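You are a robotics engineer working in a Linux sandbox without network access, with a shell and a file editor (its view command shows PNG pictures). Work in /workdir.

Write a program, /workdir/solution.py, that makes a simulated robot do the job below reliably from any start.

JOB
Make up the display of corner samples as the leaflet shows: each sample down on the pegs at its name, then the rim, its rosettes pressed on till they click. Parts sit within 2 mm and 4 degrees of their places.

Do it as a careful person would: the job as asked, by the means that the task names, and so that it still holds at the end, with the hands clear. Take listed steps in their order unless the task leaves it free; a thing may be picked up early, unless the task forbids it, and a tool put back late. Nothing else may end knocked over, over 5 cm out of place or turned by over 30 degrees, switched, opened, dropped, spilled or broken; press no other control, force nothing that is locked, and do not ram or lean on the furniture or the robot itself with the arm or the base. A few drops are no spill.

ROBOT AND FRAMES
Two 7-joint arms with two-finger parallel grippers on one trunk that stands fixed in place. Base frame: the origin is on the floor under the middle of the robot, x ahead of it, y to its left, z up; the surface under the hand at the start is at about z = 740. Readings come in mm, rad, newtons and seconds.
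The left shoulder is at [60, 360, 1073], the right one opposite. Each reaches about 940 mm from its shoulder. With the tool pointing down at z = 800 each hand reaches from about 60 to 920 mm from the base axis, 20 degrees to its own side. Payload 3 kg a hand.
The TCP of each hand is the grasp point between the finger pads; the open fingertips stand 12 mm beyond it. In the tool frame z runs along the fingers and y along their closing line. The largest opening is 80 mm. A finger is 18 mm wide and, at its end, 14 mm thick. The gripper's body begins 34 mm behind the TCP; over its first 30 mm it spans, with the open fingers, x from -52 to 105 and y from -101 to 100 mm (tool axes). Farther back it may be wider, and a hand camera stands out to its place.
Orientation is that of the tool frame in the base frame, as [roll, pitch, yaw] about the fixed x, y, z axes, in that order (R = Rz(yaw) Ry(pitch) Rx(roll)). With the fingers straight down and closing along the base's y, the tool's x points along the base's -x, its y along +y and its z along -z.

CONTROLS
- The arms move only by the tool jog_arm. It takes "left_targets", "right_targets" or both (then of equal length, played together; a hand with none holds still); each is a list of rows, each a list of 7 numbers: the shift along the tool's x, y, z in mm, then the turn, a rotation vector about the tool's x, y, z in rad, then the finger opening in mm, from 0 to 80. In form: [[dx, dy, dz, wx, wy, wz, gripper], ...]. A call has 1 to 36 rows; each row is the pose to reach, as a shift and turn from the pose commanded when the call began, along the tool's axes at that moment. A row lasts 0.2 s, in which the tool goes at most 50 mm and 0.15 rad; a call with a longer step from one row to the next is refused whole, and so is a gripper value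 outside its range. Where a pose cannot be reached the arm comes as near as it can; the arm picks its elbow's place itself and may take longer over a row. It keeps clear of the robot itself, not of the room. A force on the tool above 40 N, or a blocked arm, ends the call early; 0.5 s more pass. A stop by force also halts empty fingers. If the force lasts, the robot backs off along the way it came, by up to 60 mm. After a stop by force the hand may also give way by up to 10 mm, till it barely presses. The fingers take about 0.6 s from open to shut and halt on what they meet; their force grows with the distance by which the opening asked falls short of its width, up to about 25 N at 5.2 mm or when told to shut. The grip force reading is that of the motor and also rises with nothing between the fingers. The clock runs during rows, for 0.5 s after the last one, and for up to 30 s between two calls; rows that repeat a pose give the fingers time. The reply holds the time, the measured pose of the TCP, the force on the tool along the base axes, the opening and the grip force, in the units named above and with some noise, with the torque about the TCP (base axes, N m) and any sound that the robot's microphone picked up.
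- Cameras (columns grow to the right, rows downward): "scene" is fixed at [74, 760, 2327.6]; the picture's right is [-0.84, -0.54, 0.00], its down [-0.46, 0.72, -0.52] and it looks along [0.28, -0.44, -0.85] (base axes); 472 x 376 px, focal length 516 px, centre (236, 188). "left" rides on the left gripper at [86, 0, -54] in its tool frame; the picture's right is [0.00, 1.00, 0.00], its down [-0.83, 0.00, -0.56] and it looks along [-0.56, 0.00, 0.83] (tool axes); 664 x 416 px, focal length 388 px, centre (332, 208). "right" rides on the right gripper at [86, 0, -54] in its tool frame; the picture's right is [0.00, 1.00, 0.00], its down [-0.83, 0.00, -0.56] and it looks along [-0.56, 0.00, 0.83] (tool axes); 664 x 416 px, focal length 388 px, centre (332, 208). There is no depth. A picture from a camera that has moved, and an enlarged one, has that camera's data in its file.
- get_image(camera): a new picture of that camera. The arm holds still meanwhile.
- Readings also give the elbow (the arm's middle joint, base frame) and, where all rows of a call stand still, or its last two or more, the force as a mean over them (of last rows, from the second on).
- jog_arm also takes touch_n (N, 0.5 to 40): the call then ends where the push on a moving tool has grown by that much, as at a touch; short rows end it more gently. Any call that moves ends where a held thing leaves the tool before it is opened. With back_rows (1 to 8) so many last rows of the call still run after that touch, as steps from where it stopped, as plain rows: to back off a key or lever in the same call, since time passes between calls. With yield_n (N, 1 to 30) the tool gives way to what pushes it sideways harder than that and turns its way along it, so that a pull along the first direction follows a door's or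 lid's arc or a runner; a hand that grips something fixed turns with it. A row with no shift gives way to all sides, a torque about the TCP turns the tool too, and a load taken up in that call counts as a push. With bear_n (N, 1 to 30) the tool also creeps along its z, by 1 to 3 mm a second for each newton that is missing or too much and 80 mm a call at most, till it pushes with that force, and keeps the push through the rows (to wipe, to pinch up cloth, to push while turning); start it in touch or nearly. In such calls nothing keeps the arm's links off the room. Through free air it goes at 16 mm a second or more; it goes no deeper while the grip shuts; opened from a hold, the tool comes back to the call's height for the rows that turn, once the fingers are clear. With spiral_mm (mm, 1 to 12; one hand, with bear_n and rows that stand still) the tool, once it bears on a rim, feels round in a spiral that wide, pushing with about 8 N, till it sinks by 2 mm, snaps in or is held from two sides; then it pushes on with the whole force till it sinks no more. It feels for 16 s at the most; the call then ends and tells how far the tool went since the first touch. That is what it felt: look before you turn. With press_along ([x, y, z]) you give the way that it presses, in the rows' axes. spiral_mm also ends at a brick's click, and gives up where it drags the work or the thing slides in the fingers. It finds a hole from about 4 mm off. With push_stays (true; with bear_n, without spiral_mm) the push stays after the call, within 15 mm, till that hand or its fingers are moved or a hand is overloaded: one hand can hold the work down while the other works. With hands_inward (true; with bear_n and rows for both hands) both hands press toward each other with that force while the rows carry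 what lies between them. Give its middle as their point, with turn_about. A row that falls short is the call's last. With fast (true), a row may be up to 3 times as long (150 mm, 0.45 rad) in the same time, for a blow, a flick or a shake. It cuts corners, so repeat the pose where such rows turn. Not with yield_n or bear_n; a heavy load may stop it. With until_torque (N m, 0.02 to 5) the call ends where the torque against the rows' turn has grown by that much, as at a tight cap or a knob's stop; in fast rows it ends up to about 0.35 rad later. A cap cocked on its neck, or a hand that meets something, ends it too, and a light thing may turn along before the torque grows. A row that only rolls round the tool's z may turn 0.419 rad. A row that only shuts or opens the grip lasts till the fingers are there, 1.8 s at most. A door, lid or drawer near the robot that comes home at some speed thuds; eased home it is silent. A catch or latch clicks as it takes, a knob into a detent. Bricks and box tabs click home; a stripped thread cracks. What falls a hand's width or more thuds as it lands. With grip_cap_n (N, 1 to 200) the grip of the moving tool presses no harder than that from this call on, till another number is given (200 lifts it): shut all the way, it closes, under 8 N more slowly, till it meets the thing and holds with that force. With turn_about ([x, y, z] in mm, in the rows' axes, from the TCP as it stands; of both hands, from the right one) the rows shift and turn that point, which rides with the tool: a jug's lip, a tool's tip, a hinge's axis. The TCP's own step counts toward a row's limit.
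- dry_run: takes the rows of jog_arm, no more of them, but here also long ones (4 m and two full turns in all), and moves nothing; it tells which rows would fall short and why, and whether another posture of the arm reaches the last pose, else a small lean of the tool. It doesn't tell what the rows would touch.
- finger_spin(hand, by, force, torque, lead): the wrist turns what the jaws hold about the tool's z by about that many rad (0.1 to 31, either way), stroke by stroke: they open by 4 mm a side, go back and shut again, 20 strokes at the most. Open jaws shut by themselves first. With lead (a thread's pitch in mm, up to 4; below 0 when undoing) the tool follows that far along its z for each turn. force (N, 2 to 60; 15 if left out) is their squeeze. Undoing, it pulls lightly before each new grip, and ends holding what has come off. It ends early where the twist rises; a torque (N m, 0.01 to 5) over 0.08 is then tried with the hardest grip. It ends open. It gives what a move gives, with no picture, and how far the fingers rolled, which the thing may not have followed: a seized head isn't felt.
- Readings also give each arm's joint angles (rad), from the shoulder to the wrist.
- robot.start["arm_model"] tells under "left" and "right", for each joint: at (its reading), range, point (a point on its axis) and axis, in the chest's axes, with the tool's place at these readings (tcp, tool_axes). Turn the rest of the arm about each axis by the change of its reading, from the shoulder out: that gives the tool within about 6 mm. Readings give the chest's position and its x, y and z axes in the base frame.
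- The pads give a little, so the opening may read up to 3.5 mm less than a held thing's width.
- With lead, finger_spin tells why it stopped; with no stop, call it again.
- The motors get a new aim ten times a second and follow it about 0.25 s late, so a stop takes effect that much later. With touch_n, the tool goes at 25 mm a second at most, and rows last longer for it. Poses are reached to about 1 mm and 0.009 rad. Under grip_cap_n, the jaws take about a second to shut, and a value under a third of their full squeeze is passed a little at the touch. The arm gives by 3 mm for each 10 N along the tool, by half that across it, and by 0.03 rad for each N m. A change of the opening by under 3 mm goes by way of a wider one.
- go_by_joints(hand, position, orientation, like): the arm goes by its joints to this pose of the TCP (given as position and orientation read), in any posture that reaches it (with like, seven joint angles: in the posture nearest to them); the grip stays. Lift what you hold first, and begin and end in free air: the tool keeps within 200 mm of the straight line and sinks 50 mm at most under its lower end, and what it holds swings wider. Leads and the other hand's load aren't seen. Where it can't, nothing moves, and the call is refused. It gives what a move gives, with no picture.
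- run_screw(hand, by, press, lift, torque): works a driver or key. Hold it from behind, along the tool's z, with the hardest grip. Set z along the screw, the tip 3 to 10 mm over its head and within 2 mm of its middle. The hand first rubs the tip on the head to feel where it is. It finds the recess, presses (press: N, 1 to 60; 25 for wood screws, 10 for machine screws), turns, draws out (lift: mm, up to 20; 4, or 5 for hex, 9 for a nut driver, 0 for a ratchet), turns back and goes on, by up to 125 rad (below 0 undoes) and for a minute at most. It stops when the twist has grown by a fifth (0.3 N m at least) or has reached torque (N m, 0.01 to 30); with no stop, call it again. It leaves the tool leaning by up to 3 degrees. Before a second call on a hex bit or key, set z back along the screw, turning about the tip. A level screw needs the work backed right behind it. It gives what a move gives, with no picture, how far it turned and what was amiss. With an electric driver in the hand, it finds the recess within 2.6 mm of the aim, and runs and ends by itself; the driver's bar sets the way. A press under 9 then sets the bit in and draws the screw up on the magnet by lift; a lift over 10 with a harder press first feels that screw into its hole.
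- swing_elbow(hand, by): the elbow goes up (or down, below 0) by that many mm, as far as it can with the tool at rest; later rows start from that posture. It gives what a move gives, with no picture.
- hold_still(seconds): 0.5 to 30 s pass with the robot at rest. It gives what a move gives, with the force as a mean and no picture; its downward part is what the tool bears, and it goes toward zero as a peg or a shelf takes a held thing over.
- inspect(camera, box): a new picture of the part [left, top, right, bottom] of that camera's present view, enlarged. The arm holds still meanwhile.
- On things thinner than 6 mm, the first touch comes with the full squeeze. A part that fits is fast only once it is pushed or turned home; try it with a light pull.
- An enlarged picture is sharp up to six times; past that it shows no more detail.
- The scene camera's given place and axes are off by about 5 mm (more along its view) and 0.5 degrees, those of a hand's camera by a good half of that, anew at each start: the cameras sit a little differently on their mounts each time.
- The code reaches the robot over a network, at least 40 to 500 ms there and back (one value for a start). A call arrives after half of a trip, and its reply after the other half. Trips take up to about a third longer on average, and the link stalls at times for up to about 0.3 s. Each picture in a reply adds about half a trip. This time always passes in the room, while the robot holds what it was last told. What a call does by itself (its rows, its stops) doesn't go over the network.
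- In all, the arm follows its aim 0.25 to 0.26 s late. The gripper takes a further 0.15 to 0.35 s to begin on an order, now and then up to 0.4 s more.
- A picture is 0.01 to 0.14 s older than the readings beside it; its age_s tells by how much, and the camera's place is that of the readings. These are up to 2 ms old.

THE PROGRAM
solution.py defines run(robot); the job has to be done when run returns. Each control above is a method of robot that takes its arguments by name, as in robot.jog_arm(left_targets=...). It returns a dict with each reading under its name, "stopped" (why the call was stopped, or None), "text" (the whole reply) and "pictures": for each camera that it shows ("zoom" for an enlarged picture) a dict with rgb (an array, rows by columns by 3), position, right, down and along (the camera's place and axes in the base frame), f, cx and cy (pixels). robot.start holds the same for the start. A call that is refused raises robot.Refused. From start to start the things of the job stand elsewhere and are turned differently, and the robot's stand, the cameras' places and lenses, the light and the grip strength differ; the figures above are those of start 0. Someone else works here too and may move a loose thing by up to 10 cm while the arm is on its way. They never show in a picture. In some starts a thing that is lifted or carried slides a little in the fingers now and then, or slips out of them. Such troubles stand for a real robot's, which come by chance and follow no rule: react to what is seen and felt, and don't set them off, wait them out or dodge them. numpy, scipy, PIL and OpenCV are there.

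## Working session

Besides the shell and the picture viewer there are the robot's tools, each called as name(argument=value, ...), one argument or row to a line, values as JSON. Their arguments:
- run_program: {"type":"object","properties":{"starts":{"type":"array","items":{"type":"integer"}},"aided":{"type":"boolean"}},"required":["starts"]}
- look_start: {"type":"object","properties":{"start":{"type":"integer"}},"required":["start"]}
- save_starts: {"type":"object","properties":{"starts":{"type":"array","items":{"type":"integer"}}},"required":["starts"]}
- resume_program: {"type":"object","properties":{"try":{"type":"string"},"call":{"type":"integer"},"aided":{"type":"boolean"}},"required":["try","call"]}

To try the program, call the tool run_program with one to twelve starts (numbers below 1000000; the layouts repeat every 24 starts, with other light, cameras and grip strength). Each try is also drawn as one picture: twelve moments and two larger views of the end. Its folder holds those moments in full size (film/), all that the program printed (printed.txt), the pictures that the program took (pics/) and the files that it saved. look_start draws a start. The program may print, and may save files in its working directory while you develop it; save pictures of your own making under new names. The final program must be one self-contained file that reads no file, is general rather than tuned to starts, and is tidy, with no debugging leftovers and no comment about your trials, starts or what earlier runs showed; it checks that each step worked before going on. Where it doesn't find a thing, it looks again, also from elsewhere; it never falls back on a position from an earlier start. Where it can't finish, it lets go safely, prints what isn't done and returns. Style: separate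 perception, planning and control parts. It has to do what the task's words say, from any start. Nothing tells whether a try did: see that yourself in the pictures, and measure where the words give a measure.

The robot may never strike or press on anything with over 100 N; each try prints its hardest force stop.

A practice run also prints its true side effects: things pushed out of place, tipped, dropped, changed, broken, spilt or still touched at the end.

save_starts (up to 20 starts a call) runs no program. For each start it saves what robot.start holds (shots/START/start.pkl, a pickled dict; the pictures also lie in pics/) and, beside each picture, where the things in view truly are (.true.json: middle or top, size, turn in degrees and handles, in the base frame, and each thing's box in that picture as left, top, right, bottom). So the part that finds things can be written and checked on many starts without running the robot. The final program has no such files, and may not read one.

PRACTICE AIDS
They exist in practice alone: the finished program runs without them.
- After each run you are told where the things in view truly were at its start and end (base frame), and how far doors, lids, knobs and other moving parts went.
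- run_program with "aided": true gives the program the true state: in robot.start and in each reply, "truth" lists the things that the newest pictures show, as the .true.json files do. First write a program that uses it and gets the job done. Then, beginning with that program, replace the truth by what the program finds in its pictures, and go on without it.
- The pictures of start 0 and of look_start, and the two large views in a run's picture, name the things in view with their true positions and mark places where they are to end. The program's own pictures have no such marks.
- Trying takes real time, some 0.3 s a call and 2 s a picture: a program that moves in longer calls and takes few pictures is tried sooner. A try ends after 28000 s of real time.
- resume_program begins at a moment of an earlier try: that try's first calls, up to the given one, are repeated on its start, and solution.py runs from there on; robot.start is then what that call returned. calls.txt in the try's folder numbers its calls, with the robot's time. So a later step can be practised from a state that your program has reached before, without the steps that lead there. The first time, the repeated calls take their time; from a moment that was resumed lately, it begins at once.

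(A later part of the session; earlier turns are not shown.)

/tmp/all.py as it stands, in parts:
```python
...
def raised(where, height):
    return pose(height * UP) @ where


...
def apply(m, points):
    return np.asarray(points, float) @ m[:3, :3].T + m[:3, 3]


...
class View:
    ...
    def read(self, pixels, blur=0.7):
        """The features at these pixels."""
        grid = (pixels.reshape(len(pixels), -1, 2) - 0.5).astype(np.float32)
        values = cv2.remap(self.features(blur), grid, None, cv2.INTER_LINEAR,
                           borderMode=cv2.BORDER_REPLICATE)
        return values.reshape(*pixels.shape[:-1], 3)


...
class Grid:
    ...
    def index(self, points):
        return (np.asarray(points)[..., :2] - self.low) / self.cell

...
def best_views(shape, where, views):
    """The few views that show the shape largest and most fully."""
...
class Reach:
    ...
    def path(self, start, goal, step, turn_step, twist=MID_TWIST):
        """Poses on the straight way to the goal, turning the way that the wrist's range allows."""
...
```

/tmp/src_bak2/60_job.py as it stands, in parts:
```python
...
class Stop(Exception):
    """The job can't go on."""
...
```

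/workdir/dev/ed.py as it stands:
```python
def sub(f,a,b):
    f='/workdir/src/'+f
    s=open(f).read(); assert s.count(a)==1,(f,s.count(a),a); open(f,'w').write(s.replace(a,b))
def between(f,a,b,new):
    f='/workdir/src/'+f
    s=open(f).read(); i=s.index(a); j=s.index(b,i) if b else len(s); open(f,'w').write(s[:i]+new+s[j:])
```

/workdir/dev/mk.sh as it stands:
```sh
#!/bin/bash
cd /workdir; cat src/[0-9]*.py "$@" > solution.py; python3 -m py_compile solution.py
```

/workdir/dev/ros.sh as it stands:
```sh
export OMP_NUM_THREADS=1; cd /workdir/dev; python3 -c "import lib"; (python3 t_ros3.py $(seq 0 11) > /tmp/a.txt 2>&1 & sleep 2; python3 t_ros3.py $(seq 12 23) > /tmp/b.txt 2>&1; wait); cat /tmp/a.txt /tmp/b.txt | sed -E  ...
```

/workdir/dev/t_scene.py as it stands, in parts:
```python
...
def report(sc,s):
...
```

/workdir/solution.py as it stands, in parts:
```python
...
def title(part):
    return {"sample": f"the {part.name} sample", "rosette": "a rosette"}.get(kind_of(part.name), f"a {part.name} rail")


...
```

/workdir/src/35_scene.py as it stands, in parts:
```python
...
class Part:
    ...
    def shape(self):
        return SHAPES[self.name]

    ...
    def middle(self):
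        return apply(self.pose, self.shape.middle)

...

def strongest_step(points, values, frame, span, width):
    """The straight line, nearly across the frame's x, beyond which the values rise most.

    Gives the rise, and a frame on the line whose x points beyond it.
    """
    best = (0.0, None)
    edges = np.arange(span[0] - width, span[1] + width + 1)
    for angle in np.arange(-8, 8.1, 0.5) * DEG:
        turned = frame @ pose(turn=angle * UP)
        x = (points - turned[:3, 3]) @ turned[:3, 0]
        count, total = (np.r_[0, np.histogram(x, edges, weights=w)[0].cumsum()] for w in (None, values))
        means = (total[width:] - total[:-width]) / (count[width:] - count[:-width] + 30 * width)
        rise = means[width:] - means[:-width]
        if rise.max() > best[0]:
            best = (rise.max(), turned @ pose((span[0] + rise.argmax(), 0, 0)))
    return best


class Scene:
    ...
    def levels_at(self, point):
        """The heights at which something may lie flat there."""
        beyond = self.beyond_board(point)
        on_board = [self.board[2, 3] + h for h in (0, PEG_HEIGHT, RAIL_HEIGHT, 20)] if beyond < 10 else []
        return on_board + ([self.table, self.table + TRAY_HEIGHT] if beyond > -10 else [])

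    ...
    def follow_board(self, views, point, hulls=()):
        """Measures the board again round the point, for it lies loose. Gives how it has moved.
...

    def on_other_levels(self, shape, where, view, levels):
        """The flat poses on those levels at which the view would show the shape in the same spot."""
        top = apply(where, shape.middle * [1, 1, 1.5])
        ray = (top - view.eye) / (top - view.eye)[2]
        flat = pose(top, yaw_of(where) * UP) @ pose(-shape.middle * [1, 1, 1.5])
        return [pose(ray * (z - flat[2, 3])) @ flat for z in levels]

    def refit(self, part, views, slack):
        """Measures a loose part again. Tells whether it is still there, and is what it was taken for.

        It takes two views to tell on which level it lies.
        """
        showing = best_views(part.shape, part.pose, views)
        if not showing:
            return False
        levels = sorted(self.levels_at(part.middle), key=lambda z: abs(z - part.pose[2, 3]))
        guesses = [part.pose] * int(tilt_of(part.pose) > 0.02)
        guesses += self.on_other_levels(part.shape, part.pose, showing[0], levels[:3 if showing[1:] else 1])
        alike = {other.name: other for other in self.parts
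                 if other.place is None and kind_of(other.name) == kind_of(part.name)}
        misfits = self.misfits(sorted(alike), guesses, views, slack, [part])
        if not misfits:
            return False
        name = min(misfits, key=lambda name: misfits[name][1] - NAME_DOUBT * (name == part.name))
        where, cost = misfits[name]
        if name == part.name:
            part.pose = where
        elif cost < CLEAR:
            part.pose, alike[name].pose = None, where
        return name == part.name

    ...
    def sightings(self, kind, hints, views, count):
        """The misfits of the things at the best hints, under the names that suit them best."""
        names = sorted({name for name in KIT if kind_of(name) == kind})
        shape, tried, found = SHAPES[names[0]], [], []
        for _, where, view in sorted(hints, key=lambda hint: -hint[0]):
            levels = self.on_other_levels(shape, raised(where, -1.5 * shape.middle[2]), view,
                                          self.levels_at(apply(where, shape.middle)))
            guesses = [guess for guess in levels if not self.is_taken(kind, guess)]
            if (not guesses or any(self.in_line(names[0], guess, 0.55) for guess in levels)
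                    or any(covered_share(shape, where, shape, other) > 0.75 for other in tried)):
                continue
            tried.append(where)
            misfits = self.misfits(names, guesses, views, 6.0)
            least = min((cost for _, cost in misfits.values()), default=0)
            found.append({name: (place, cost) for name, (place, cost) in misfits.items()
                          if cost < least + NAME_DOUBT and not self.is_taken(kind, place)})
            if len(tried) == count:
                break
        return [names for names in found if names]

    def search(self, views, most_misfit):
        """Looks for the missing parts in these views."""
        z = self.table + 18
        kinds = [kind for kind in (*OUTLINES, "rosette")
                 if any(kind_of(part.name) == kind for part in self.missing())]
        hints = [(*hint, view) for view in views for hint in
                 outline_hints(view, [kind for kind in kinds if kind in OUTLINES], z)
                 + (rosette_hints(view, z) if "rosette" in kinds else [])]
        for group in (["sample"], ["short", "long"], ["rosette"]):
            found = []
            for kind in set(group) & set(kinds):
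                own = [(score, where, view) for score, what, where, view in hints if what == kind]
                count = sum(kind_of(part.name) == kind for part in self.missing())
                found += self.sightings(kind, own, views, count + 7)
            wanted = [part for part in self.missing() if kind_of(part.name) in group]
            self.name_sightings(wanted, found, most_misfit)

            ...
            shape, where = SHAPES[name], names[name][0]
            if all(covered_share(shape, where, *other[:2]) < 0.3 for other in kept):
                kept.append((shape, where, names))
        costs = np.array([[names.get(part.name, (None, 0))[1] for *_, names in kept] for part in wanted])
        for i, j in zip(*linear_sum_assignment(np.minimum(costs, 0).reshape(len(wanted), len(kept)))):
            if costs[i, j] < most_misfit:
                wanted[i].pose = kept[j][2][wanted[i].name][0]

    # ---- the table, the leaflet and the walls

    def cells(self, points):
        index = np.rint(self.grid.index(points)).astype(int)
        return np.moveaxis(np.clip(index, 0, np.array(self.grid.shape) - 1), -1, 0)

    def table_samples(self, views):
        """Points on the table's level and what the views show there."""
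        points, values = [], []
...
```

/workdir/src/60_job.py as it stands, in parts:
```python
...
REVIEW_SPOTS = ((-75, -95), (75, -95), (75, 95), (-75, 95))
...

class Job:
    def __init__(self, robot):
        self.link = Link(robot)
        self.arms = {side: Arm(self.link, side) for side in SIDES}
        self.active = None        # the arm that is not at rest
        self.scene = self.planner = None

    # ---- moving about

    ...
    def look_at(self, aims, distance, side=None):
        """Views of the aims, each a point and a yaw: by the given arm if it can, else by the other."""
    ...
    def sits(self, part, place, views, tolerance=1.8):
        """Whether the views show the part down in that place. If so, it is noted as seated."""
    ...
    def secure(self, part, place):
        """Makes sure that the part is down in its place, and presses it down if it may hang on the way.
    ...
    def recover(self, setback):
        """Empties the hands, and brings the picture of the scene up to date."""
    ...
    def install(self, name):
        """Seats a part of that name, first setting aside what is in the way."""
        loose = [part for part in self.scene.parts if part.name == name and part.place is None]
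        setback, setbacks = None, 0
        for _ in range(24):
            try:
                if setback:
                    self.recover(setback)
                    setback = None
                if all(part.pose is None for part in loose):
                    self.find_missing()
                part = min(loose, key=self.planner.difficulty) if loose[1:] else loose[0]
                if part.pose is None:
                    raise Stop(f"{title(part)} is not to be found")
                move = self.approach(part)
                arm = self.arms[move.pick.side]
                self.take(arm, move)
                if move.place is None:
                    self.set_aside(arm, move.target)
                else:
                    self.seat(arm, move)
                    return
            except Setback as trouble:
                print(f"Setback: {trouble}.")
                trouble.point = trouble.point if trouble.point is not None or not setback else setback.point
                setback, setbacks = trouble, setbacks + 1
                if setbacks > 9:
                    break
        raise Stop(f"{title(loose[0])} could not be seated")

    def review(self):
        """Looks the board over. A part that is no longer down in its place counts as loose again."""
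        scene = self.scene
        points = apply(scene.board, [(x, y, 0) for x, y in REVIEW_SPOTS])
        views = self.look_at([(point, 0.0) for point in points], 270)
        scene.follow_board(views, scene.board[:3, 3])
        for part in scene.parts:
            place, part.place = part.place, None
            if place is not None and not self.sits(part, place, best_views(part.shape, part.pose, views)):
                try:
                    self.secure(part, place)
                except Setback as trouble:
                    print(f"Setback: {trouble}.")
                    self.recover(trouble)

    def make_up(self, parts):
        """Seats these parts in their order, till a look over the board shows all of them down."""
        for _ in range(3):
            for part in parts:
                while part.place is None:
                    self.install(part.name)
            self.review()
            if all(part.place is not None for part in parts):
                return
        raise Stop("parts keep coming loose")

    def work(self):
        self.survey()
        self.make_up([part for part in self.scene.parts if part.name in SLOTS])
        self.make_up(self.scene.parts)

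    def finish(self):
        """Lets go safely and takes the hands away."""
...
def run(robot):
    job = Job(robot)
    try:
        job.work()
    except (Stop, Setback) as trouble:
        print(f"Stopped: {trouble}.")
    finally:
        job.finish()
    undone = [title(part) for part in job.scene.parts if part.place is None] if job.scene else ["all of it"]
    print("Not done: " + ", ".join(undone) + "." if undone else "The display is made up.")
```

```bash
cd /workdir && grep -n "on_other_levels\|name_sightings" dev/dbg.py src/*.py | cut -c1-110; cat > /tmp/e11.py <<'EOF'
import sys; sys.path.insert(0,'/workdir/dev')
from ed import *
import textwrap,re
p='/workdir/src/35_scene.py'; s=open(p).read()
def cut(name,end):
    global s
    i=s.index(f'    def {name}(self, '); j=s.index(end,i)
    body=textwrap.dedent(s[i:j]).replace('(self, ','(',1); s=s[:i]+s[j:]
    s=s.replace(f'self.{name}(',f'{name}(')
    return body.rstrip('\n')+'\n\n\n'
a=cut('on_other_levels','    def refit(')
b=cut('name_sightings','    # ---- the table, the leaflet')
s=s.replace('def strongest_step(',a+b+'def strongest_step(',1)
s=s.replace('''raised(where, -1.5 * shape.middle[2]), view,
                                          self.levels_at(''','''raised(where, -1.5 * shape.middle[2]), view,
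                                     self.levels_at(''')
open(p,'w').write(s)

p='/workdir/src/60_job.py'; s=open(p).read()
old=s[s.index('    def review(self):'):s.index('    def work(self):')]
new='''    def review(self):
        """Looks the board over. A part that is no longer down in its place counts as loose again."""
        scene = self.scene
        points = apply(scene.board, [(x, y, 0) for x, y in REVIEW_SPOTS])
        views = self.look_at([(point, 0.0) for point in points], 270)
        scene.follow_board(views, scene.board[:3, 3])
        for part in scene.parts:
            place, part.place = part.place, None
            if place is not None and not self.sits(part, place, best_views(part.shape, part.pose, views)):
                try:
                    self.secure(part, place)
                except Setback as trouble:
                    report(trouble)
                    self.recover(trouble)

    def make_up(self, parts):
        """Seats these parts in their order, till a look over the board shows all of them down."""
        for _ in range(4):
            for part in parts:
                while part.place is None:
                    self.install(part.name)
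            try:
                self.review()
                if all(part.place is not None for part in parts):
                    return
            except Setback as trouble:
                report(trouble)
        raise Stop("the parts can't be made sure of in their places")

'''
s=s.replace(old,new)
s=s.replace('print(f"Setback: {trouble}.")','report(trouble)')
s=s.replace('class Job:','''def report(trouble):
    print(f"{type(trouble).__name__}: {trouble}.")


class Job:''',1)
s=s.replace('''    except (Stop, Setback) as trouble:
        print(f"Stopped: {trouble}.")
    finally:
        job.finish()
''','''    except Exception as trouble:      # whatever ends the job, the hands must let go safely
        report(trouble)
    with suppress(Setback):
        job.finish()
''')
open(p,'w').write(s)
EOF
python3 /tmp/e11.py && sed -n 30,62p src/35_scene.py && tail -36 src/60_job.py && grep -n "except\|def run\|traceback" dev/dbg.py
```

```text
src/35_scene.py:138:    def on_other_levels(self, shape, where, view, levels):
src/35_scene.py:155:        guesses += self.on_other_levels(part.shape, part.pose, showing[0], levels[:3 if sh
src/35_scene.py:231:            levels = self.on_other_levels(shape, raised(where, -1.5 * shape.middle[2]), vi
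src/35_scene.py:261:            self.name_sightings(wanted, found, most_misfit)
src/35_scene.py:263:    def name_sightings(self, wanted, found, most_misfit):

def on_other_levels(shape, where, view, levels):
    """The flat poses on those levels at which the view would show the shape in the same spot."""
    top = apply(where, shape.middle * [1, 1, 1.5])
    ray = (top - view.eye) / (top - view.eye)[2]
    flat = pose(top, yaw_of(where) * UP) @ pose(-shape.middle * [1, 1, 1.5])
    return [pose(ray * (z - flat[2, 3])) @ flat for z in levels]


def name_sightings(wanted, found, most_misfit):
    """Gives each wanted part the sighting that suits it, no two in the same spot."""
    kept = []
    for names in sorted(found, key=lambda names: min(cost for _, cost in names.values())):
        name = min(names, key=lambda n: names[n][1])
        shape, where = SHAPES[name], names[name][0]
        if all(covered_share(shape, where, *other[:2]) < 0.3 for other in kept):
            kept.append((shape, where, names))
    costs = np.array([[names.get(part.name, (None, 0))[1] for *_, names in kept] for part in wanted])
    for i, j in zip(*linear_sum_assignment(np.minimum(costs, 0).reshape(len(wanted), len(kept)))):
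        if costs[i, j] < most_misfit:
            wanted[i].pose = kept[j][2][wanted[i].name][0]


def strongest_step(points, values, frame, span, width):
    """The straight line, nearly across the frame's x, beyond which the values rise most.

    Gives the rise, and a frame on the line whose x points beyond it.
    """
    best = (0.0, None)
    edges = np.arange(span[0] - width, span[1] + width + 1)
    for angle in np.arange(-8, 8.1, 0.5) * DEG:
        turned = frame @ pose(turn=angle * UP)
        x = (points - turned[:3, 3]) @ turned[:3, 0]
            except Setback as trouble:
                report(trouble)
        raise Stop("the parts can't be made sure of in their places")

    def work(self):
        self.survey()
        self.make_up([part for part in self.scene.parts if part.name in SLOTS])
        self.make_up(self.scene.parts)

    def finish(self):
        """Lets go safely and takes the hands away."""
        if self.planner is None or self.active is None:
            return
        arm = self.arms[self.active]
        for _ in range(3):
            try:
                self.recover(Setback("the end"))
                return self.rest(arm)
            except Setback as trouble:
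                report(trouble)
        if arm.load:
            arm.move(raised(arm.pose, self.scene.table - arm.pose[2, 3]), step=4, touch_n=4)
            arm.set_fingers(arm.gap + 14)
        arm.move(raised(arm.pose, 100), step=10, touch_n=15)


def run(robot):
    job = Job(robot)
    try:
        job.work()
    except Exception as trouble:      # whatever ends the job, the hands must let go safely
        report(trouble)
    with suppress(Setback):
        job.finish()
    undone = [title(part) for part in job.scene.parts if part.place is None] if job.scene else ["all of it"]
    print("Not done: " + ", ".join(undone) + "." if undone else "The display is made up.")
4:import pickle,time,traceback
12:    except Exception as e: _N[0]+=1; tr('   !! refused',control,e,k if control!='jog_arm' else ''); raise
62:def run(robot):
65:    except Exception: traceback.print_exc(file=_F); raise
```

```bash
cd /workdir && cat > /tmp/e12.py <<'EOF'
p='/workdir/src/60_job.py'; s=open(p).read()
s=s[:s.index('def run(robot):')].rstrip('\n')+'''

    def undone(self):
        """In words, what is left to do."""
        if self.scene is None:
            return "all of it"
        loose = [title(part) for part in self.scene.parts if part.place is None]
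        return ", ".join(loose) or "the last look over the board"


def run(robot):
    job = Job(robot)
    try:
        job.work()
        outcome = "The display is made up."
    except Exception as trouble:      # whatever ends the job, the hands must let go safely
        report(trouble)
        outcome = f"Not done: {job.undone()}."
    with suppress(Setback):
        job.finish()
    print(outcome)
'''
open(p,'w').write(s)
EOF
python3 /tmp/e12.py && cat >> dev/dbg.py <<'EOF'
_report=report
def report(trouble):
    if not isinstance(trouble,(Setback,Stop)): traceback.print_exc(file=_F)
    _report(trouble)
EOF
dev/mk.sh && wc -l solution.py && grep -n -i "start\b\|trial\|debug\|open(\|pickle\|truth" solution.py | cut -c1-140 && cp solution.py /tmp/final_v1.py
```

```text
2609 solution.py
560:    """The best of many trial moves, drawn ever closer round the best so far."""
564:        trials = best[rng.integers(len(best), size=count)] + rng.uniform(-1, 1, (count, 6)) * width
565:        trials = np.vstack([best, trials])
568:            index = np.rint(trials @ rate.T + EdgeScan.STEPS).astype(int)
571:        score = score * (1 - 0.01 * ((trials / spread) ** 2).sum(1))
572:        best, width = trials[np.argsort(-score)[:8]], width / 3
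747:    start = np.zeros(4 + 6 * len(cameras))
748:    rough = least_squares(residuals, start, x_scale="jac").x
826:    for kind, start, end, offset, weight in strokes:
827:        ends = np.array([(start, offset), (end, offset)])[:, ::-1 if kind == ALONG_Y else 1] @ turn.T
906:            start = pose(turn=way) @ pose(-shape.middle)
907:            rise = flat[2, 3] - middle[2] - apply(start, shape.points)[:, 2].min()
908:            start = pose(middle + rise * ray) @ start
909:            fits.append(fit_shape(shape, start, views, [5, 5, 2, play, play, 0], hulls, start @ pose(shape.middle)))
931:    return max((fit_shape(shape, start, views, spread, hulls, start @ pose(shape.middle)) for start in starts),
968:    def fit_from(start, spread):
969:        return fit_shape(SHAPES[name], view.tool @ start, [view], spread, frame=view.tool @ start @ pivot)
1425:    def swing(self, start, goal):
1427:        count = int(np.abs((goal - start) * [25, 25, 15, 20, 12, 12, 8]).max()) + 2
1428:        return [self.links(joints)[-1] @ self.tool for joints in np.linspace(start, goal, count)]
1477:    def path(self, start, goal, step, turn_step, twist=MID_TWIST):
1480:                for tool, near in ((start, twist), (goal, MID_TWIST))]
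1796:        grips: (side, tool at the start, tool in the part's frame at the end, cost).
1807:        for side, start, tool, cost in grips:
1809:            turn = abs(reach.twist(poses @ tool) - reach.twist(start))
1911:    def route(self, side, start, goal, opening, load=None):
1921:        def in_the_open(tool):
1942:            first, last = (raised(tool, max(height - tool[2, 3], 0)) for tool in (start, goal))
1943:            rises = (first[2, 3] - start[2, 3], last[2, 3] - goal[2, 3])
1945:            detours = [in_the_open(first), in_the_open(last), drawn_back(first), drawn_back(last)]
2012:        self.robot, self.readings, self.heard = robot, dict(robot.start), ""
```

run_program(
  starts=[100,101,102,103,104,105,106,107,108,109,110,111],
)

```text
start 100: the program ran to its end; ended at 1220 s after 647 calls; force stops 0; side effects: none; picture: runs/042_start100/film.png
truly, at the start (base frame, mm): gold corner sample middle [573.0, 264.0, 761.0], turned 135.0 degrees; black corner sample middle [679.0, -296.0, 760.0], turned 135.0 degrees; red corner sample middle [709.0, 264.0, 761.0], turned 135.0 degrees; white corner sample middle [925.0, -291.0, 750.0], turned 3.0 degrees; green corner sample middle [543.0, -296.0, 760.0], turned 135.0 degrees; brown corner sample middle [664.0, 264.0, 761.0], turned 135.0 degrees; blue corner sample middle [634.0, -296.0, 761.0], turned 135.0 degrees; silver corner sample middle [527.0, 264.0, 761.0], turned 135.0 degrees; orange corner sample middle [588.0, -296.0, 760.0], turned 135.0 degrees; purple corner sample middle [755.0, 264.0, 761.0], turned 135.0 degrees; beige corner sample middle [725.0, -296.0, 760.0], turned 135.0 degrees; pink corner sample middle [618.0, 264.0, 761.0], turned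 135.0 degrees; short rim rail middle [665.0, 359.0, 758.0], turned 0.0 degrees; long rim rail middle [680.0, -391.0, 758.0], turned 0.0 degrees; short rim rail middle [675.0, 468.0, 753.0], turned -14.0 degrees; long rim rail middle [758.0, -509.0, 747.0], turned 20.0 degrees
truly, at the end (base frame, mm): gold corner sample middle [720.0, 73.0, 764.0], turned -135.0 degrees; black corner sample middle [720.0, 27.0, 763.0], turned -135.0 degrees; red corner sample middle [719.0, -18.0, 764.0], turned -135.0 degrees; white corner sample middle [720.0, -63.0, 764.0], turned -135.0 degrees; green corner sample middle [720.0, -109.0, 763.0], turned -135.0 degrees; brown corner sample middle [719.0, -154.0, 764.0], turned -135.0 degrees; blue corner sample middle [589.0, 73.0, 764.0], turned -135.0 degrees; silver corner sample middle [589.0, 27.0, 764.0], turned -135.0 degrees; orange corner sample middle [589.0, -18.0, 763.0], turned -135.0 degrees; purple corner sample middle [589.0, -64.0, 764.0], turned -135.0 degrees; beige corner sample middle [589.0, -109.0, 763.0], turned -135.0 degrees; pink corner sample middle [589.0, -155.0, 764.0], turned -135.0 degrees; short rim rail middle [654.0, 155.0, 761.0], turned 0.0 degrees; long rim rail middle [513.0, -16.0, 761.0], turned 90.0 degrees; short rim rail middle [654.0, -187.0, 761.0], turned -180.0 degrees; long rim rail middle [796.0, -15.0, 761.0], turned -90.0 degrees
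The display is made up.

start 101: the program ran to its end; ended at 1309 s after 713 calls; force stops 0; side effects: none; picture: runs/042_start101/film.png
truly, at the start (base frame, mm): gold corner sample middle [577.0, 177.0, 761.0], turned 135.0 degrees; black corner sample middle [679.0, -396.0, 760.0], turned 135.0 degrees; red corner sample middle [713.0, 175.0, 761.0], turned 135.0 degrees; white corner sample middle [926.0, -408.0, 750.0], turned -36.0 degrees; green corner sample middle [542.0, -396.0, 760.0], turned 135.0 degrees; brown corner sample middle [668.0, 176.0, 761.0], turned 135.0 degrees; blue corner sample middle [633.0, -396.0, 761.0], turned 135.0 degrees; silver corner sample middle [531.0, 177.0, 761.0], turned 135.0 degrees; orange corner sample middle [588.0, -396.0, 760.0], turned 135.0 degrees; purple corner sample middle [759.0, 175.0, 761.0], turned 135.0 degrees; beige corner sample middle [724.0, -396.0, 760.0], turned 135.0 degrees; pink corner sample middle [622.0, 176.0, 761.0], turned 135.0 degrees; short rim rail middle [670.0, 271.0, 758.0], turned 0.0 degrees; long rim rail middle [680.0, -491.0, 758.0], turned 0.0 degrees; short rim rail middle [689.0, 374.0, 754.0], turned -26.0 degrees; long rim rail middle [606.0, -562.0, 757.0], turned -11.0 degrees
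truly, at the end (base frame, mm): gold corner sample middle [714.0, -24.0, 764.0], turned -134.0 degrees; black corner sample middle [715.0, -69.0, 763.0], turned -134.0 degrees; red corner sample middle [715.0, -114.0, 764.0], turned -134.0 degrees; white corner sample middle [716.0, -160.0, 764.0], turned -134.0 degrees; green corner sample middle [717.0, -205.0, 763.0], turned -134.0 degrees; brown corner sample middle [718.0, -251.0, 764.0], turned -134.0 degrees; blue corner sample middle [583.0, -26.0, 764.0], turned -134.0 degrees; silver corner sample middle [584.0, -72.0, 764.0], turned -134.0 degrees; orange corner sample middle [585.0, -117.0, 763.0], turned -134.0 degrees; purple corner sample middle [585.0, -162.0, 764.0], turned -134.0 degrees; beige corner sample middle [586.0, -208.0, 763.0], turned -134.0 degrees; pink corner sample middle [587.0, -253.0, 764.0], turned -134.0 degrees; short rim rail middle [653.0, -284.0, 761.0], turned -179.0 degrees; long rim rail middle [791.0, -111.0, 761.0], turned 91.0 degrees; short rim rail middle [647.0, 58.0, 761.0], turned 1.0 degrees; long rim rail middle [509.0, -116.0, 761.0], turned 91.0 degrees
Setback: the red sample slipped out of the fingers.
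The display is made up.

start 102: the program ran to its end; ended at 1266 s after 659 calls; force stops 0; side effects: none; picture: runs/042_start102/film.png
truly, at the start (base frame, mm): gold corner sample middle [573.0, 214.0, 761.0], turned 135.0 degrees; black corner sample middle [676.0, -373.0, 760.0], turned 131.0 degrees; red corner sample middle [709.0, 214.0, 761.0], turned 135.0 degrees; white corner sample middle [767.0, -380.0, 761.0], turned 131.0 degrees; green corner sample middle [540.0, -363.0, 760.0], turned 131.0 degrees; brown corner sample middle [664.0, 214.0, 761.0], turned 135.0 degrees; blue corner sample middle [631.0, -370.0, 761.0], turned 131.0 degrees; silver corner sample middle [435.0, 195.0, 750.0], turned 111.0 degrees; orange corner sample middle [585.0, -366.0, 760.0], turned 131.0 degrees; purple corner sample middle [755.0, 214.0, 761.0], turned 135.0 degrees; beige corner sample middle [721.0, -376.0, 760.0], turned 131.0 degrees; pink corner sample middle [618.0, 214.0, 761.0], turned 135.0 degrees; short rim rail middle [679.0, 404.0, 747.0], turned -4.0 degrees; long rim rail middle [670.0, -468.0, 758.0], turned -4.0 degrees; short rim rail middle [644.0, 330.0, 758.0], turned -3.0 degrees; long rim rail middle [725.0, -564.0, 747.0], turned -4.0 degrees
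truly, at the end (base frame, mm): gold corner sample middle [717.0, 23.0, 764.0], turned -137.0 degrees; black corner sample middle [715.0, -22.0, 763.0], turned -137.0 degrees; red corner sample middle [714.0, -68.0, 764.0], turned -137.0 degrees; white corner sample middle [713.0, -113.0, 764.0], turned -137.0 degrees; green corner sample middle [711.0, -158.0, 763.0], turned -137.0 degrees; brown corner sample middle [710.0, -204.0, 764.0], turned -137.0 degrees; blue corner sample middle [586.0, 27.0, 764.0], turned -137.0 degrees; silver corner sample middle [584.0, -18.0, 764.0], turned -137.0 degrees; orange corner sample middle [583.0, -63.0, 763.0], turned -137.0 degrees; purple corner sample middle [582.0, -109.0, 764.0], turned -137.0 degrees; beige corner sample middle [580.0, -155.0, 763.0], turned -137.0 degrees; pink corner sample middle [579.0, -200.0, 764.0], turned -136.0 degrees; short rim rail middle [643.0, -234.0, 761.0], turned 178.0 degrees; long rim rail middle [507.0, -59.0, 761.0], turned 88.0 degrees; short rim rail middle [654.0, 108.0, 761.0], turned -2.0 degrees; long rim rail middle [789.0, -67.0, 761.0], turned -92.0 degrees
The display is made up.

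start 103: the program ran to its end; ended at 1439 s after 680 calls; force stops 0; side effects: none; picture: runs/042_start103/film.png
truly, at the start (base frame, mm): gold corner sample middle [579.0, 126.0, 761.0], turned 137.0 degrees; black corner sample middle [681.0, -462.0, 760.0], turned 139.0 degrees; red corner sample middle [716.0, 131.0, 761.0], turned 137.0 degrees; white corner sample middle [772.0, -455.0, 761.0], turned 139.0 degrees; green corner sample middle [545.0, -471.0, 760.0], turned 139.0 degrees; brown corner sample middle [670.0, 130.0, 761.0], turned 137.0 degrees; blue corner sample middle [635.0, -465.0, 761.0], turned 139.0 degrees; silver corner sample middle [534.0, 125.0, 761.0], turned 137.0 degrees; orange corner sample middle [590.0, -468.0, 760.0], turned 139.0 degrees; purple corner sample middle [761.0, 133.0, 761.0], turned 137.0 degrees; beige corner sample middle [726.0, -458.0, 760.0], turned 139.0 degrees; pink corner sample middle [625.0, 128.0, 761.0], turned 137.0 degrees; short rim rail middle [677.0, 340.0, 747.0], turned 173.0 degrees; long rim rail middle [689.0, -556.0, 758.0], turned 4.0 degrees; short rim rail middle [666.0, 272.0, 758.0], turned 2.0 degrees; long rim rail middle [593.0, -646.0, 755.0], turned 17.0 degrees
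truly, at the end (base frame, mm): gold corner sample middle [716.0, -79.0, 764.0], turned -136.0 degrees; black corner sample middle [715.0, -124.0, 763.0], turned -136.0 degrees; red corner sample middle [715.0, -169.0, 764.0], turned -136.0 degrees; white corner sample middle [714.0, -215.0, 764.0], turned -136.0 degrees; green corner sample middle [714.0, -260.0, 763.0], turned -136.0 degrees; brown corner sample middle [714.0, -306.0, 764.0], turned -135.0 degrees; blue corner sample middle [585.0, -77.0, 764.0], turned -135.0 degrees; silver corner sample middle [585.0, -123.0, 764.0], turned -136.0 degrees; orange corner sample middle [584.0, -168.0, 763.0], turned -136.0 degrees; purple corner sample middle [584.0, -214.0, 764.0], turned -136.0 degrees; beige corner sample middle [583.0, -259.0, 763.0], turned -136.0 degrees; pink corner sample middle [583.0, -305.0, 764.0], turned -136.0 degrees; short rim rail middle [651.0, 4.0, 761.0], turned 179.0 degrees; long rim rail middle [790.0, -168.0, 761.0], turned 89.0 degrees; short rim rail middle [648.0, -338.0, 761.0], turned 179.0 degrees; long rim rail middle [508.0, -165.0, 761.0], turned 90.0 degrees
The display is made up.

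start 104: the program ran to its end; ended at 1229 s after 676 calls; force stops 0; side effects: none; picture: runs/042_start104/film.png
truly, at the start (base frame, mm): gold corner sample middle [570.0, 268.0, 761.0], turned 131.0 degrees; black corner sample middle [679.0, -346.0, 760.0], turned 135.0 degrees; red corner sample middle [706.0, 258.0, 761.0], turned 131.0 degrees; white corner sample middle [770.0, -346.0, 761.0], turned 135.0 degrees; green corner sample middle [543.0, -346.0, 760.0], turned 135.0 degrees; brown corner sample middle [661.0, 261.0, 761.0], turned 131.0 degrees; blue corner sample middle [634.0, -346.0, 761.0], turned 135.0 degrees; silver corner sample middle [525.0, 271.0, 761.0], turned 131.0 degrees; orange corner sample middle [588.0, -346.0, 760.0], turned 135.0 degrees; purple corner sample middle [752.0, 255.0, 761.0], turned 131.0 degrees; beige corner sample middle [725.0, -346.0, 760.0], turned 135.0 degrees; pink corner sample middle [616.0, 265.0, 761.0], turned 131.0 degrees; short rim rail middle [669.0, 356.0, 758.0], turned -4.0 degrees; long rim rail middle [680.0, -441.0, 758.0], turned 0.0 degrees; short rim rail middle [652.0, 454.0, 754.0], turned -22.0 degrees; long rim rail middle [742.0, -538.0, 747.0], turned -178.0 degrees
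truly, at the end (base frame, mm): gold corner sample middle [719.0, 22.0, 764.0], turned -135.0 degrees; black corner sample middle [719.0, -23.0, 763.0], turned -135.0 degrees; red corner sample middle [719.0, -69.0, 764.0], turned -135.0 degrees; white corner sample middle [719.0, -114.0, 764.0], turned -135.0 degrees; green corner sample middle [719.0, -160.0, 763.0], turned -135.0 degrees; brown corner sample middle [718.0, -206.0, 764.0], turned -135.0 degrees; blue corner sample middle [588.0, 22.0, 764.0], turned -134.0 degrees; silver corner sample middle [588.0, -24.0, 764.0], turned -135.0 degrees; orange corner sample middle [588.0, -69.0, 763.0], turned -135.0 degrees; purple corner sample middle [588.0, -115.0, 764.0], turned -135.0 degrees; beige corner sample middle [588.0, -160.0, 763.0], turned -135.0 degrees; pink corner sample middle [588.0, -205.0, 764.0], turned -135.0 degrees; short rim rail middle [653.0, 104.0, 761.0], turned 0.0 degrees; long rim rail middle [512.0, -67.0, 761.0], turned 90.0 degrees; short rim rail middle [653.0, -238.0, 761.0], turned -180.0 degrees; long rim rail middle [794.0, -67.0, 761.0], turned -90.0 degrees
The display is made up.

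start 105: the program ran to its end; ended at 1266 s after 691 calls; force stops 0; side effects: none; picture: runs/042_start105/film.png
truly, at the start (base frame, mm): gold corner sample middle [567.0, 226.0, 761.0], turned 133.0 degrees; black corner sample middle [679.0, -346.0, 760.0], turned 135.0 degrees; red corner sample middle [704.0, 222.0, 761.0], turned 133.0 degrees; white corner sample middle [770.0, -346.0, 761.0], turned 135.0 degrees; green corner sample middle [543.0, -346.0, 760.0], turned 135.0 degrees; brown corner sample middle [658.0, 223.0, 761.0], turned 133.0 degrees; blue corner sample middle [634.0, -346.0, 761.0], turned 135.0 degrees; silver corner sample middle [522.0, 228.0, 761.0], turned 133.0 degrees; orange corner sample middle [588.0, -346.0, 760.0], turned 135.0 degrees; purple corner sample middle [749.0, 220.0, 761.0], turned 133.0 degrees; beige corner sample middle [725.0, -346.0, 760.0], turned 135.0 degrees; pink corner sample middle [613.0, 225.0, 761.0], turned 133.0 degrees; short rim rail middle [662.0, 318.0, 758.0], turned -2.0 degrees; long rim rail middle [680.0, -441.0, 758.0], turned 0.0 degrees; short rim rail middle [664.0, 366.0, 758.0], turned -2.0 degrees; long rim rail middle [669.0, -567.0, 747.0], turned -6.0 degrees
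truly, at the end (base frame, mm): gold corner sample middle [719.0, 26.0, 764.0], turned -136.0 degrees; black corner sample middle [718.0, -20.0, 763.0], turned -136.0 degrees; red corner sample middle [717.0, -65.0, 764.0], turned -136.0 degrees; white corner sample middle [717.0, -110.0, 764.0], turned -136.0 degrees; green corner sample middle [717.0, -156.0, 763.0], turned -136.0 degrees; brown corner sample middle [715.0, -201.0, 764.0], turned -136.0 degrees; blue corner sample middle [588.0, 27.0, 764.0], turned -136.0 degrees; silver corner sample middle [587.0, -18.0, 764.0], turned -136.0 degrees; orange corner sample middle [587.0, -63.0, 763.0], turned -136.0 degrees; purple corner sample middle [586.0, -109.0, 764.0], turned -136.0 degrees; beige corner sample middle [586.0, -155.0, 763.0], turned -136.0 degrees; pink corner sample middle [585.0, -200.0, 764.0], turned -136.0 degrees; short rim rail middle [654.0, 109.0, 761.0], turned 179.0 degrees; long rim rail middle [511.0, -60.0, 761.0], turned 89.0 degrees; short rim rail middle [650.0, -233.0, 761.0], turned 179.0 degrees; long rim rail middle [793.0, -64.0, 761.0], turned 89.0 degrees
Setback: the right arm was stopped: stopped (right hand): the arm was blocked (forearm on something outside); the commanded pose is now the measured one.
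The display is made up.

start 106: the program ran to its end; ended at 1354 s after 683 calls; force stops 0; side effects: none; picture: runs/042_start106/film.png
truly, at the start (base frame, mm): gold corner sample middle [568.0, 171.0, 761.0], turned 131.0 degrees; black corner sample middle [678.0, -406.0, 760.0], turned 134.0 degrees; red corner sample middle [705.0, 162.0, 761.0], turned 131.0 degrees; white corner sample middle [769.0, -408.0, 761.0], turned 134.0 degrees; green corner sample middle [542.0, -404.0, 760.0], turned 134.0 degrees; brown corner sample middle [659.0, 165.0, 761.0], turned 131.0 degrees; blue corner sample middle [633.0, -406.0, 761.0], turned 134.0 degrees; silver corner sample middle [523.0, 174.0, 761.0], turned 131.0 degrees; orange corner sample middle [587.0, -405.0, 760.0], turned 134.0 degrees; purple corner sample middle [750.0, 158.0, 761.0], turned 131.0 degrees; beige corner sample middle [724.0, -407.0, 760.0], turned 134.0 degrees; pink corner sample middle [614.0, 168.0, 761.0], turned 131.0 degrees; short rim rail middle [684.0, 392.0, 747.0], turned 174.0 degrees; long rim rail middle [661.0, -502.0, 758.0], turned -179.0 degrees; short rim rail middle [670.0, 307.0, 758.0], turned -4.0 degrees; long rim rail middle [591.0, -585.0, 754.0], turned 169.0 degrees
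truly, at the end (base frame, mm): gold corner sample middle [721.0, -28.0, 764.0], turned -136.0 degrees; black corner sample middle [721.0, -74.0, 763.0], turned -135.0 degrees; red corner sample middle [721.0, -119.0, 764.0], turned -135.0 degrees; white corner sample middle [720.0, -165.0, 764.0], turned -136.0 degrees; green corner sample middle [719.0, -210.0, 763.0], turned -135.0 degrees; brown corner sample middle [719.0, -256.0, 764.0], turned -136.0 degrees; blue corner sample middle [590.0, -28.0, 764.0], turned -136.0 degrees; silver corner sample middle [590.0, -73.0, 764.0], turned -135.0 degrees; orange corner sample middle [590.0, -118.0, 763.0], turned -135.0 degrees; purple corner sample middle [589.0, -163.0, 764.0], turned -135.0 degrees; beige corner sample middle [589.0, -209.0, 763.0], turned -136.0 degrees; pink corner sample middle [588.0, -254.0, 764.0], turned -136.0 degrees; short rim rail middle [657.0, 54.0, 761.0], turned 179.0 degrees; long rim rail middle [514.0, -115.0, 761.0], turned -91.0 degrees; short rim rail middle [653.0, -288.0, 761.0], turned 179.0 degrees; long rim rail middle [796.0, -118.0, 761.0], turned -91.0 degrees
The display is made up.

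start 107: the program ran to its end; ended at 1368 s after 723 calls; force stops 0; side effects: none; picture: runs/042_start107/film.png
truly, at the start (base frame, mm): gold corner sample middle [569.0, 215.0, 761.0], turned 132.0 degrees; black corner sample middle [679.0, -346.0, 760.0], turned 135.0 degrees; red corner sample middle [706.0, 208.0, 761.0], turned 132.0 degrees; white corner sample middle [770.0, -346.0, 761.0], turned 135.0 degrees; green corner sample middle [543.0, -346.0, 760.0], turned 135.0 degrees; brown corner sample middle [660.0, 210.0, 761.0], turned 132.0 degrees; blue corner sample middle [634.0, -346.0, 761.0], turned 135.0 degrees; silver corner sample middle [524.0, 217.0, 761.0], turned 132.0 degrees; orange corner sample middle [588.0, -346.0, 760.0], turned 135.0 degrees; purple corner sample middle [751.0, 205.0, 761.0], turned 132.0 degrees; beige corner sample middle [725.0, -346.0, 760.0], turned 135.0 degrees; pink corner sample middle [615.0, 212.0, 761.0], turned 132.0 degrees; short rim rail middle [666.0, 305.0, 758.0], turned -3.0 degrees; long rim rail middle [680.0, -441.0, 758.0], turned 0.0 degrees; short rim rail middle [669.0, 353.0, 758.0], turned -3.0 degrees; long rim rail middle [643.0, -565.0, 747.0], turned 164.0 degrees
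truly, at the end (base frame, mm): gold corner sample middle [714.0, 23.0, 764.0], turned -134.0 degrees; black corner sample middle [715.0, -22.0, 763.0], turned -134.0 degrees; red corner sample middle [715.0, -67.0, 764.0], turned -134.0 degrees; white corner sample middle [715.0, -113.0, 764.0], turned -134.0 degrees; green corner sample middle [716.0, -158.0, 763.0], turned -134.0 degrees; brown corner sample middle [716.0, -204.0, 764.0], turned -134.0 degrees; blue corner sample middle [583.0, 22.0, 764.0], turned -134.0 degrees; silver corner sample middle [584.0, -24.0, 764.0], turned -134.0 degrees; orange corner sample middle [584.0, -69.0, 763.0], turned -134.0 degrees; purple corner sample middle [585.0, -114.0, 764.0], turned -134.0 degrees; beige corner sample middle [586.0, -160.0, 763.0], turned -134.0 degrees; pink corner sample middle [586.0, -206.0, 764.0], turned -135.0 degrees; short rim rail middle [652.0, -237.0, 761.0], turned -179.0 degrees; long rim rail middle [509.0, -67.0, 761.0], turned 91.0 degrees; short rim rail middle [648.0, 105.0, 761.0], turned 1.0 degrees; long rim rail middle [791.0, -64.0, 761.0], turned -89.0 degrees
Setback: the white sample is not where it was.
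The display is made up.

start 108: the program ran to its end; ended at 1546 s after 786 calls; force stops 0; side effects: none; picture: runs/042_start108/film.png
truly, at the start (base frame, mm): gold corner sample middle [565.0, 190.0, 761.0], turned 133.0 degrees; black corner sample middle [679.0, -396.0, 760.0], turned 135.0 degrees; red corner sample middle [702.0, 186.0, 761.0], turned 133.0 degrees; white corner sample middle [770.0, -396.0, 761.0], turned 135.0 degrees; green corner sample middle [542.0, -396.0, 760.0], turned 135.0 degrees; brown corner sample middle [656.0, 188.0, 761.0], turned 133.0 degrees; blue corner sample middle [633.0, -396.0, 761.0], turned 135.0 degrees; silver corner sample middle [520.0, 192.0, 761.0], turned 133.0 degrees; orange corner sample middle [588.0, -396.0, 760.0], turned 135.0 degrees; purple corner sample middle [747.0, 185.0, 761.0], turned 133.0 degrees; beige corner sample middle [724.0, -396.0, 760.0], turned 135.0 degrees; pink corner sample middle [611.0, 189.0, 761.0], turned 133.0 degrees; short rim rail middle [660.0, 283.0, 758.0], turned -2.0 degrees; long rim rail middle [680.0, -491.0, 758.0], turned 0.0 degrees; short rim rail middle [670.0, 369.0, 755.0], turned 12.0 degrees; long rim rail middle [680.0, -539.0, 758.0], turned 0.0 degrees
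truly, at the end (base frame, mm): gold corner sample middle [722.0, -27.0, 764.0], turned -135.0 degrees; black corner sample middle [722.0, -73.0, 763.0], turned -135.0 degrees; red corner sample middle [721.0, -119.0, 764.0], turned -135.0 degrees; white corner sample middle [722.0, -165.0, 764.0], turned -135.0 degrees; green corner sample middle [722.0, -210.0, 763.0], turned -135.0 degrees; brown corner sample middle [722.0, -255.0, 764.0], turned -135.0 degrees; blue corner sample middle [590.0, -28.0, 764.0], turned -135.0 degrees; silver corner sample middle [590.0, -74.0, 764.0], turned -135.0 degrees; orange corner sample middle [591.0, -119.0, 763.0], turned -135.0 degrees; purple corner sample middle [591.0, -165.0, 764.0], turned -135.0 degrees; beige corner sample middle [591.0, -211.0, 763.0], turned -135.0 degrees; pink corner sample middle [591.0, -256.0, 764.0], turned -135.0 degrees; short rim rail middle [656.0, 54.0, 761.0], turned -180.0 degrees; long rim rail middle [798.0, -116.0, 761.0], turned 90.0 degrees; short rim rail middle [657.0, -288.0, 761.0], turned -180.0 degrees; long rim rail middle [516.0, -117.0, 761.0], turned 90.0 degrees
Setback: the orange sample slipped out of the fingers.
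Setback: the orange sample slipped out of the fingers.
Setback: the orange sample is not where it was.
Setback: a short rail slipped out of the fingers.
Setback: a long rail does not go onto its place.
The display is made up.

start 109: the program ran to its end; ended at 1320 s after 725 calls; force stops 0; side effects: none; picture: runs/042_start109/film.png
truly, at the start (base frame, mm): gold corner sample middle [573.0, 264.0, 761.0], turned 135.0 degrees; black corner sample middle [679.0, -296.0, 760.0], turned 135.0 degrees; red corner sample middle [709.0, 264.0, 761.0], turned 135.0 degrees; white corner sample middle [770.0, -296.0, 761.0], turned 135.0 degrees; green corner sample middle [543.0, -296.0, 760.0], turned 135.0 degrees; brown corner sample middle [664.0, 264.0, 761.0], turned 135.0 degrees; blue corner sample middle [634.0, -296.0, 761.0], turned 135.0 degrees; silver corner sample middle [527.0, 264.0, 761.0], turned 135.0 degrees; orange corner sample middle [588.0, -296.0, 760.0], turned 135.0 degrees; purple corner sample middle [755.0, 264.0, 761.0], turned 135.0 degrees; beige corner sample middle [725.0, -296.0, 760.0], turned 135.0 degrees; pink corner sample middle [618.0, 264.0, 761.0], turned 135.0 degrees; short rim rail middle [665.0, 359.0, 758.0], turned 0.0 degrees; long rim rail middle [680.0, -391.0, 758.0], turned 0.0 degrees; short rim rail middle [683.0, 478.0, 747.0], turned 12.0 degrees; long rim rail middle [682.0, -533.0, 747.0], turned -6.0 degrees
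truly, at the end (base frame, mm): gold corner sample middle [718.0, 74.0, 764.0], turned -135.0 degrees; black corner sample middle [718.0, 29.0, 763.0], turned -135.0 degrees; red corner sample middle [718.0, -17.0, 764.0], turned -135.0 degrees; white corner sample middle [717.0, -62.0, 764.0], turned -135.0 degrees; green corner sample middle [716.0, -108.0, 763.0], turned -136.0 degrees; brown corner sample middle [717.0, -153.0, 764.0], turned -135.0 degrees; blue corner sample middle [587.0, 75.0, 764.0], turned -135.0 degrees; silver corner sample middle [586.0, 29.0, 764.0], turned -135.0 degrees; orange corner sample middle [587.0, -16.0, 763.0], turned -135.0 degrees; purple corner sample middle [586.0, -62.0, 764.0], turned -136.0 degrees; beige corner sample middle [586.0, -107.0, 763.0], turned -135.0 degrees; pink corner sample middle [586.0, -153.0, 764.0], turned -135.0 degrees; short rim rail middle [651.0, -185.0, 761.0], turned 0.0 degrees; long rim rail middle [511.0, -13.0, 761.0], turned 90.0 degrees; short rim rail middle [653.0, 157.0, 761.0], turned 0.0 degrees; long rim rail middle [793.0, -15.0, 761.0], turned 90.0 degrees
Setback: the green sample slipped out of the fingers.
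Setback: the pink sample slipped out of the fingers.
Setback: a long rail slipped out of the fingers.
Setback: a rosette slipped out of the fingers.
The display is made up.

start 110: the program ran to its end; ended at 1160 s after 635 calls; force stops 0; side effects: none; picture: runs/042_start110/film.png
truly, at the start (base frame, mm): gold corner sample middle [577.0, 211.0, 761.0], turned 141.0 degrees; black corner sample middle [681.0, -358.0, 760.0], turned 138.0 degrees; red corner sample middle [713.0, 225.0, 761.0], turned 141.0 degrees; white corner sample middle [772.0, -353.0, 761.0], turned 138.0 degrees; green corner sample middle [544.0, -366.0, 760.0], turned 138.0 degrees; brown corner sample middle [668.0, 220.0, 761.0], turned 141.0 degrees; blue corner sample middle [635.0, -361.0, 761.0], turned 138.0 degrees; silver corner sample middle [532.0, 206.0, 761.0], turned 141.0 degrees; orange corner sample middle [590.0, -363.0, 760.0], turned 138.0 degrees; purple corner sample middle [758.0, 230.0, 761.0], turned 141.0 degrees; beige corner sample middle [726.0, -355.0, 760.0], turned 138.0 degrees; pink corner sample middle [622.0, 216.0, 761.0], turned 141.0 degrees; short rim rail middle [658.0, 315.0, 758.0], turned 6.0 degrees; long rim rail middle [687.0, -453.0, 758.0], turned 3.0 degrees; short rim rail middle [678.0, 437.0, 753.0], turned 159.0 degrees; long rim rail middle [690.0, -501.0, 758.0], turned 3.0 degrees
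truly, at the end (base frame, mm): gold corner sample middle [718.0, 23.0, 764.0], turned -136.0 degrees; black corner sample middle [717.0, -22.0, 763.0], turned -136.0 degrees; red corner sample middle [715.0, -68.0, 764.0], turned -136.0 degrees; white corner sample middle [714.0, -114.0, 764.0], turned -137.0 degrees; green corner sample middle [714.0, -159.0, 763.0], turned -136.0 degrees; brown corner sample middle [712.0, -204.0, 764.0], turned -136.0 degrees; blue corner sample middle [587.0, 26.0, 764.0], turned -136.0 degrees; silver corner sample middle [586.0, -20.0, 764.0], turned -136.0 degrees; orange corner sample middle [585.0, -65.0, 763.0], turned -136.0 degrees; purple corner sample middle [583.0, -110.0, 764.0], turned -137.0 degrees; beige corner sample middle [583.0, -155.0, 763.0], turned -136.0 degrees; pink corner sample middle [581.0, -201.0, 764.0], turned -136.0 degrees; short rim rail middle [655.0, 107.0, 761.0], turned -1.0 degrees; long rim rail middle [509.0, -60.0, 761.0], turned 89.0 degrees; short rim rail middle [646.0, -235.0, 761.0], turned -2.0 degrees; long rim rail middle [791.0, -68.0, 761.0], turned 89.0 degrees
Setback: a short rail slipped out of the fingers.
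The display is made up.

start 111: the program ran to its end; ended at 1200 s after 673 calls; force stops 0; side effects: none; picture: runs/042_start111/film.png
truly, at the start (base frame, mm): gold corner sample middle [570.0, 222.0, 761.0], turned 134.0 degrees; black corner sample middle [679.0, -346.0, 760.0], turned 135.0 degrees; red corner sample middle [707.0, 219.0, 761.0], turned 134.0 degrees; white corner sample middle [770.0, -346.0, 761.0], turned 135.0 degrees; green corner sample middle [543.0, -346.0, 760.0], turned 135.0 degrees; brown corner sample middle [661.0, 220.0, 761.0], turned 134.0 degrees; blue corner sample middle [634.0, -346.0, 761.0], turned 135.0 degrees; silver corner sample middle [525.0, 223.0, 761.0], turned 134.0 degrees; orange corner sample middle [588.0, -346.0, 760.0], turned 135.0 degrees; purple corner sample middle [752.0, 218.0, 761.0], turned 134.0 degrees; beige corner sample middle [725.0, -346.0, 760.0], turned 135.0 degrees; pink corner sample middle [616.0, 221.0, 761.0], turned 134.0 degrees; short rim rail middle [664.0, 315.0, 758.0], turned -1.0 degrees; long rim rail middle [680.0, -441.0, 758.0], turned 0.0 degrees; short rim rail middle [700.0, 429.0, 754.0], turned -32.0 degrees; long rim rail middle [680.0, -489.0, 758.0], turned 0.0 degrees
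truly, at the end (base frame, mm): gold corner sample middle [717.0, 21.0, 764.0], turned -136.0 degrees; black corner sample middle [717.0, -24.0, 763.0], turned -136.0 degrees; red corner sample middle [716.0, -70.0, 764.0], turned -136.0 degrees; white corner sample middle [715.0, -115.0, 764.0], turned -136.0 degrees; green corner sample middle [715.0, -160.0, 763.0], turned -136.0 degrees; brown corner sample middle [714.0, -206.0, 764.0], turned -136.0 degrees; blue corner sample middle [587.0, 23.0, 764.0], turned -136.0 degrees; silver corner sample middle [586.0, -22.0, 764.0], turned -136.0 degrees; orange corner sample middle [586.0, -68.0, 763.0], turned -136.0 degrees; purple corner sample middle [585.0, -113.0, 764.0], turned -136.0 degrees; beige corner sample middle [584.0, -159.0, 763.0], turned -136.0 degrees; pink corner sample middle [583.0, -204.0, 764.0], turned -136.0 degrees; short rim rail middle [648.0, -237.0, 761.0], turned 179.0 degrees; long rim rail middle [792.0, -69.0, 761.0], turned 89.0 degrees; short rim rail middle [653.0, 105.0, 761.0], turned -1.0 degrees; long rim rail middle [510.0, -64.0, 761.0], turned 89.0 degrees
The display is made up.
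```

```bash
cd /workdir && ls runs/042_start105 && wc -l runs/042_start105/calls.txt && grep -n -i "block" runs/042_start105/calls.txt | cut -c1-300; head -5 runs/042_start105/calls.txt | cut -c1-250; cat runs/042_start105/printed.txt; grep -l "blocked" runs/*/printed.txt runs/*/moves.txt 2>/dev/null
```

```text
calls.txt
film
film.png
pics
printed.txt
solution.py
691 runs/042_start105/calls.txt
1 1.9 s go_by_joints
2 3.2 s go_by_joints
3 4.4 s hold_still
4 4.5 s get_image
5 7.0 s go_by_joints
Setback: the right arm was stopped: stopped (right hand): the arm was blocked (forearm on something outside); the commanded pose is now the measured one.
The display is made up.
runs/019_start1/printed.txt
runs/019_start3/printed.txt
runs/019_start8/printed.txt
runs/019_start9/printed.txt
runs/038_start24/printed.txt
runs/042_start105/printed.txt
runs/038_start24/moves.txt
```

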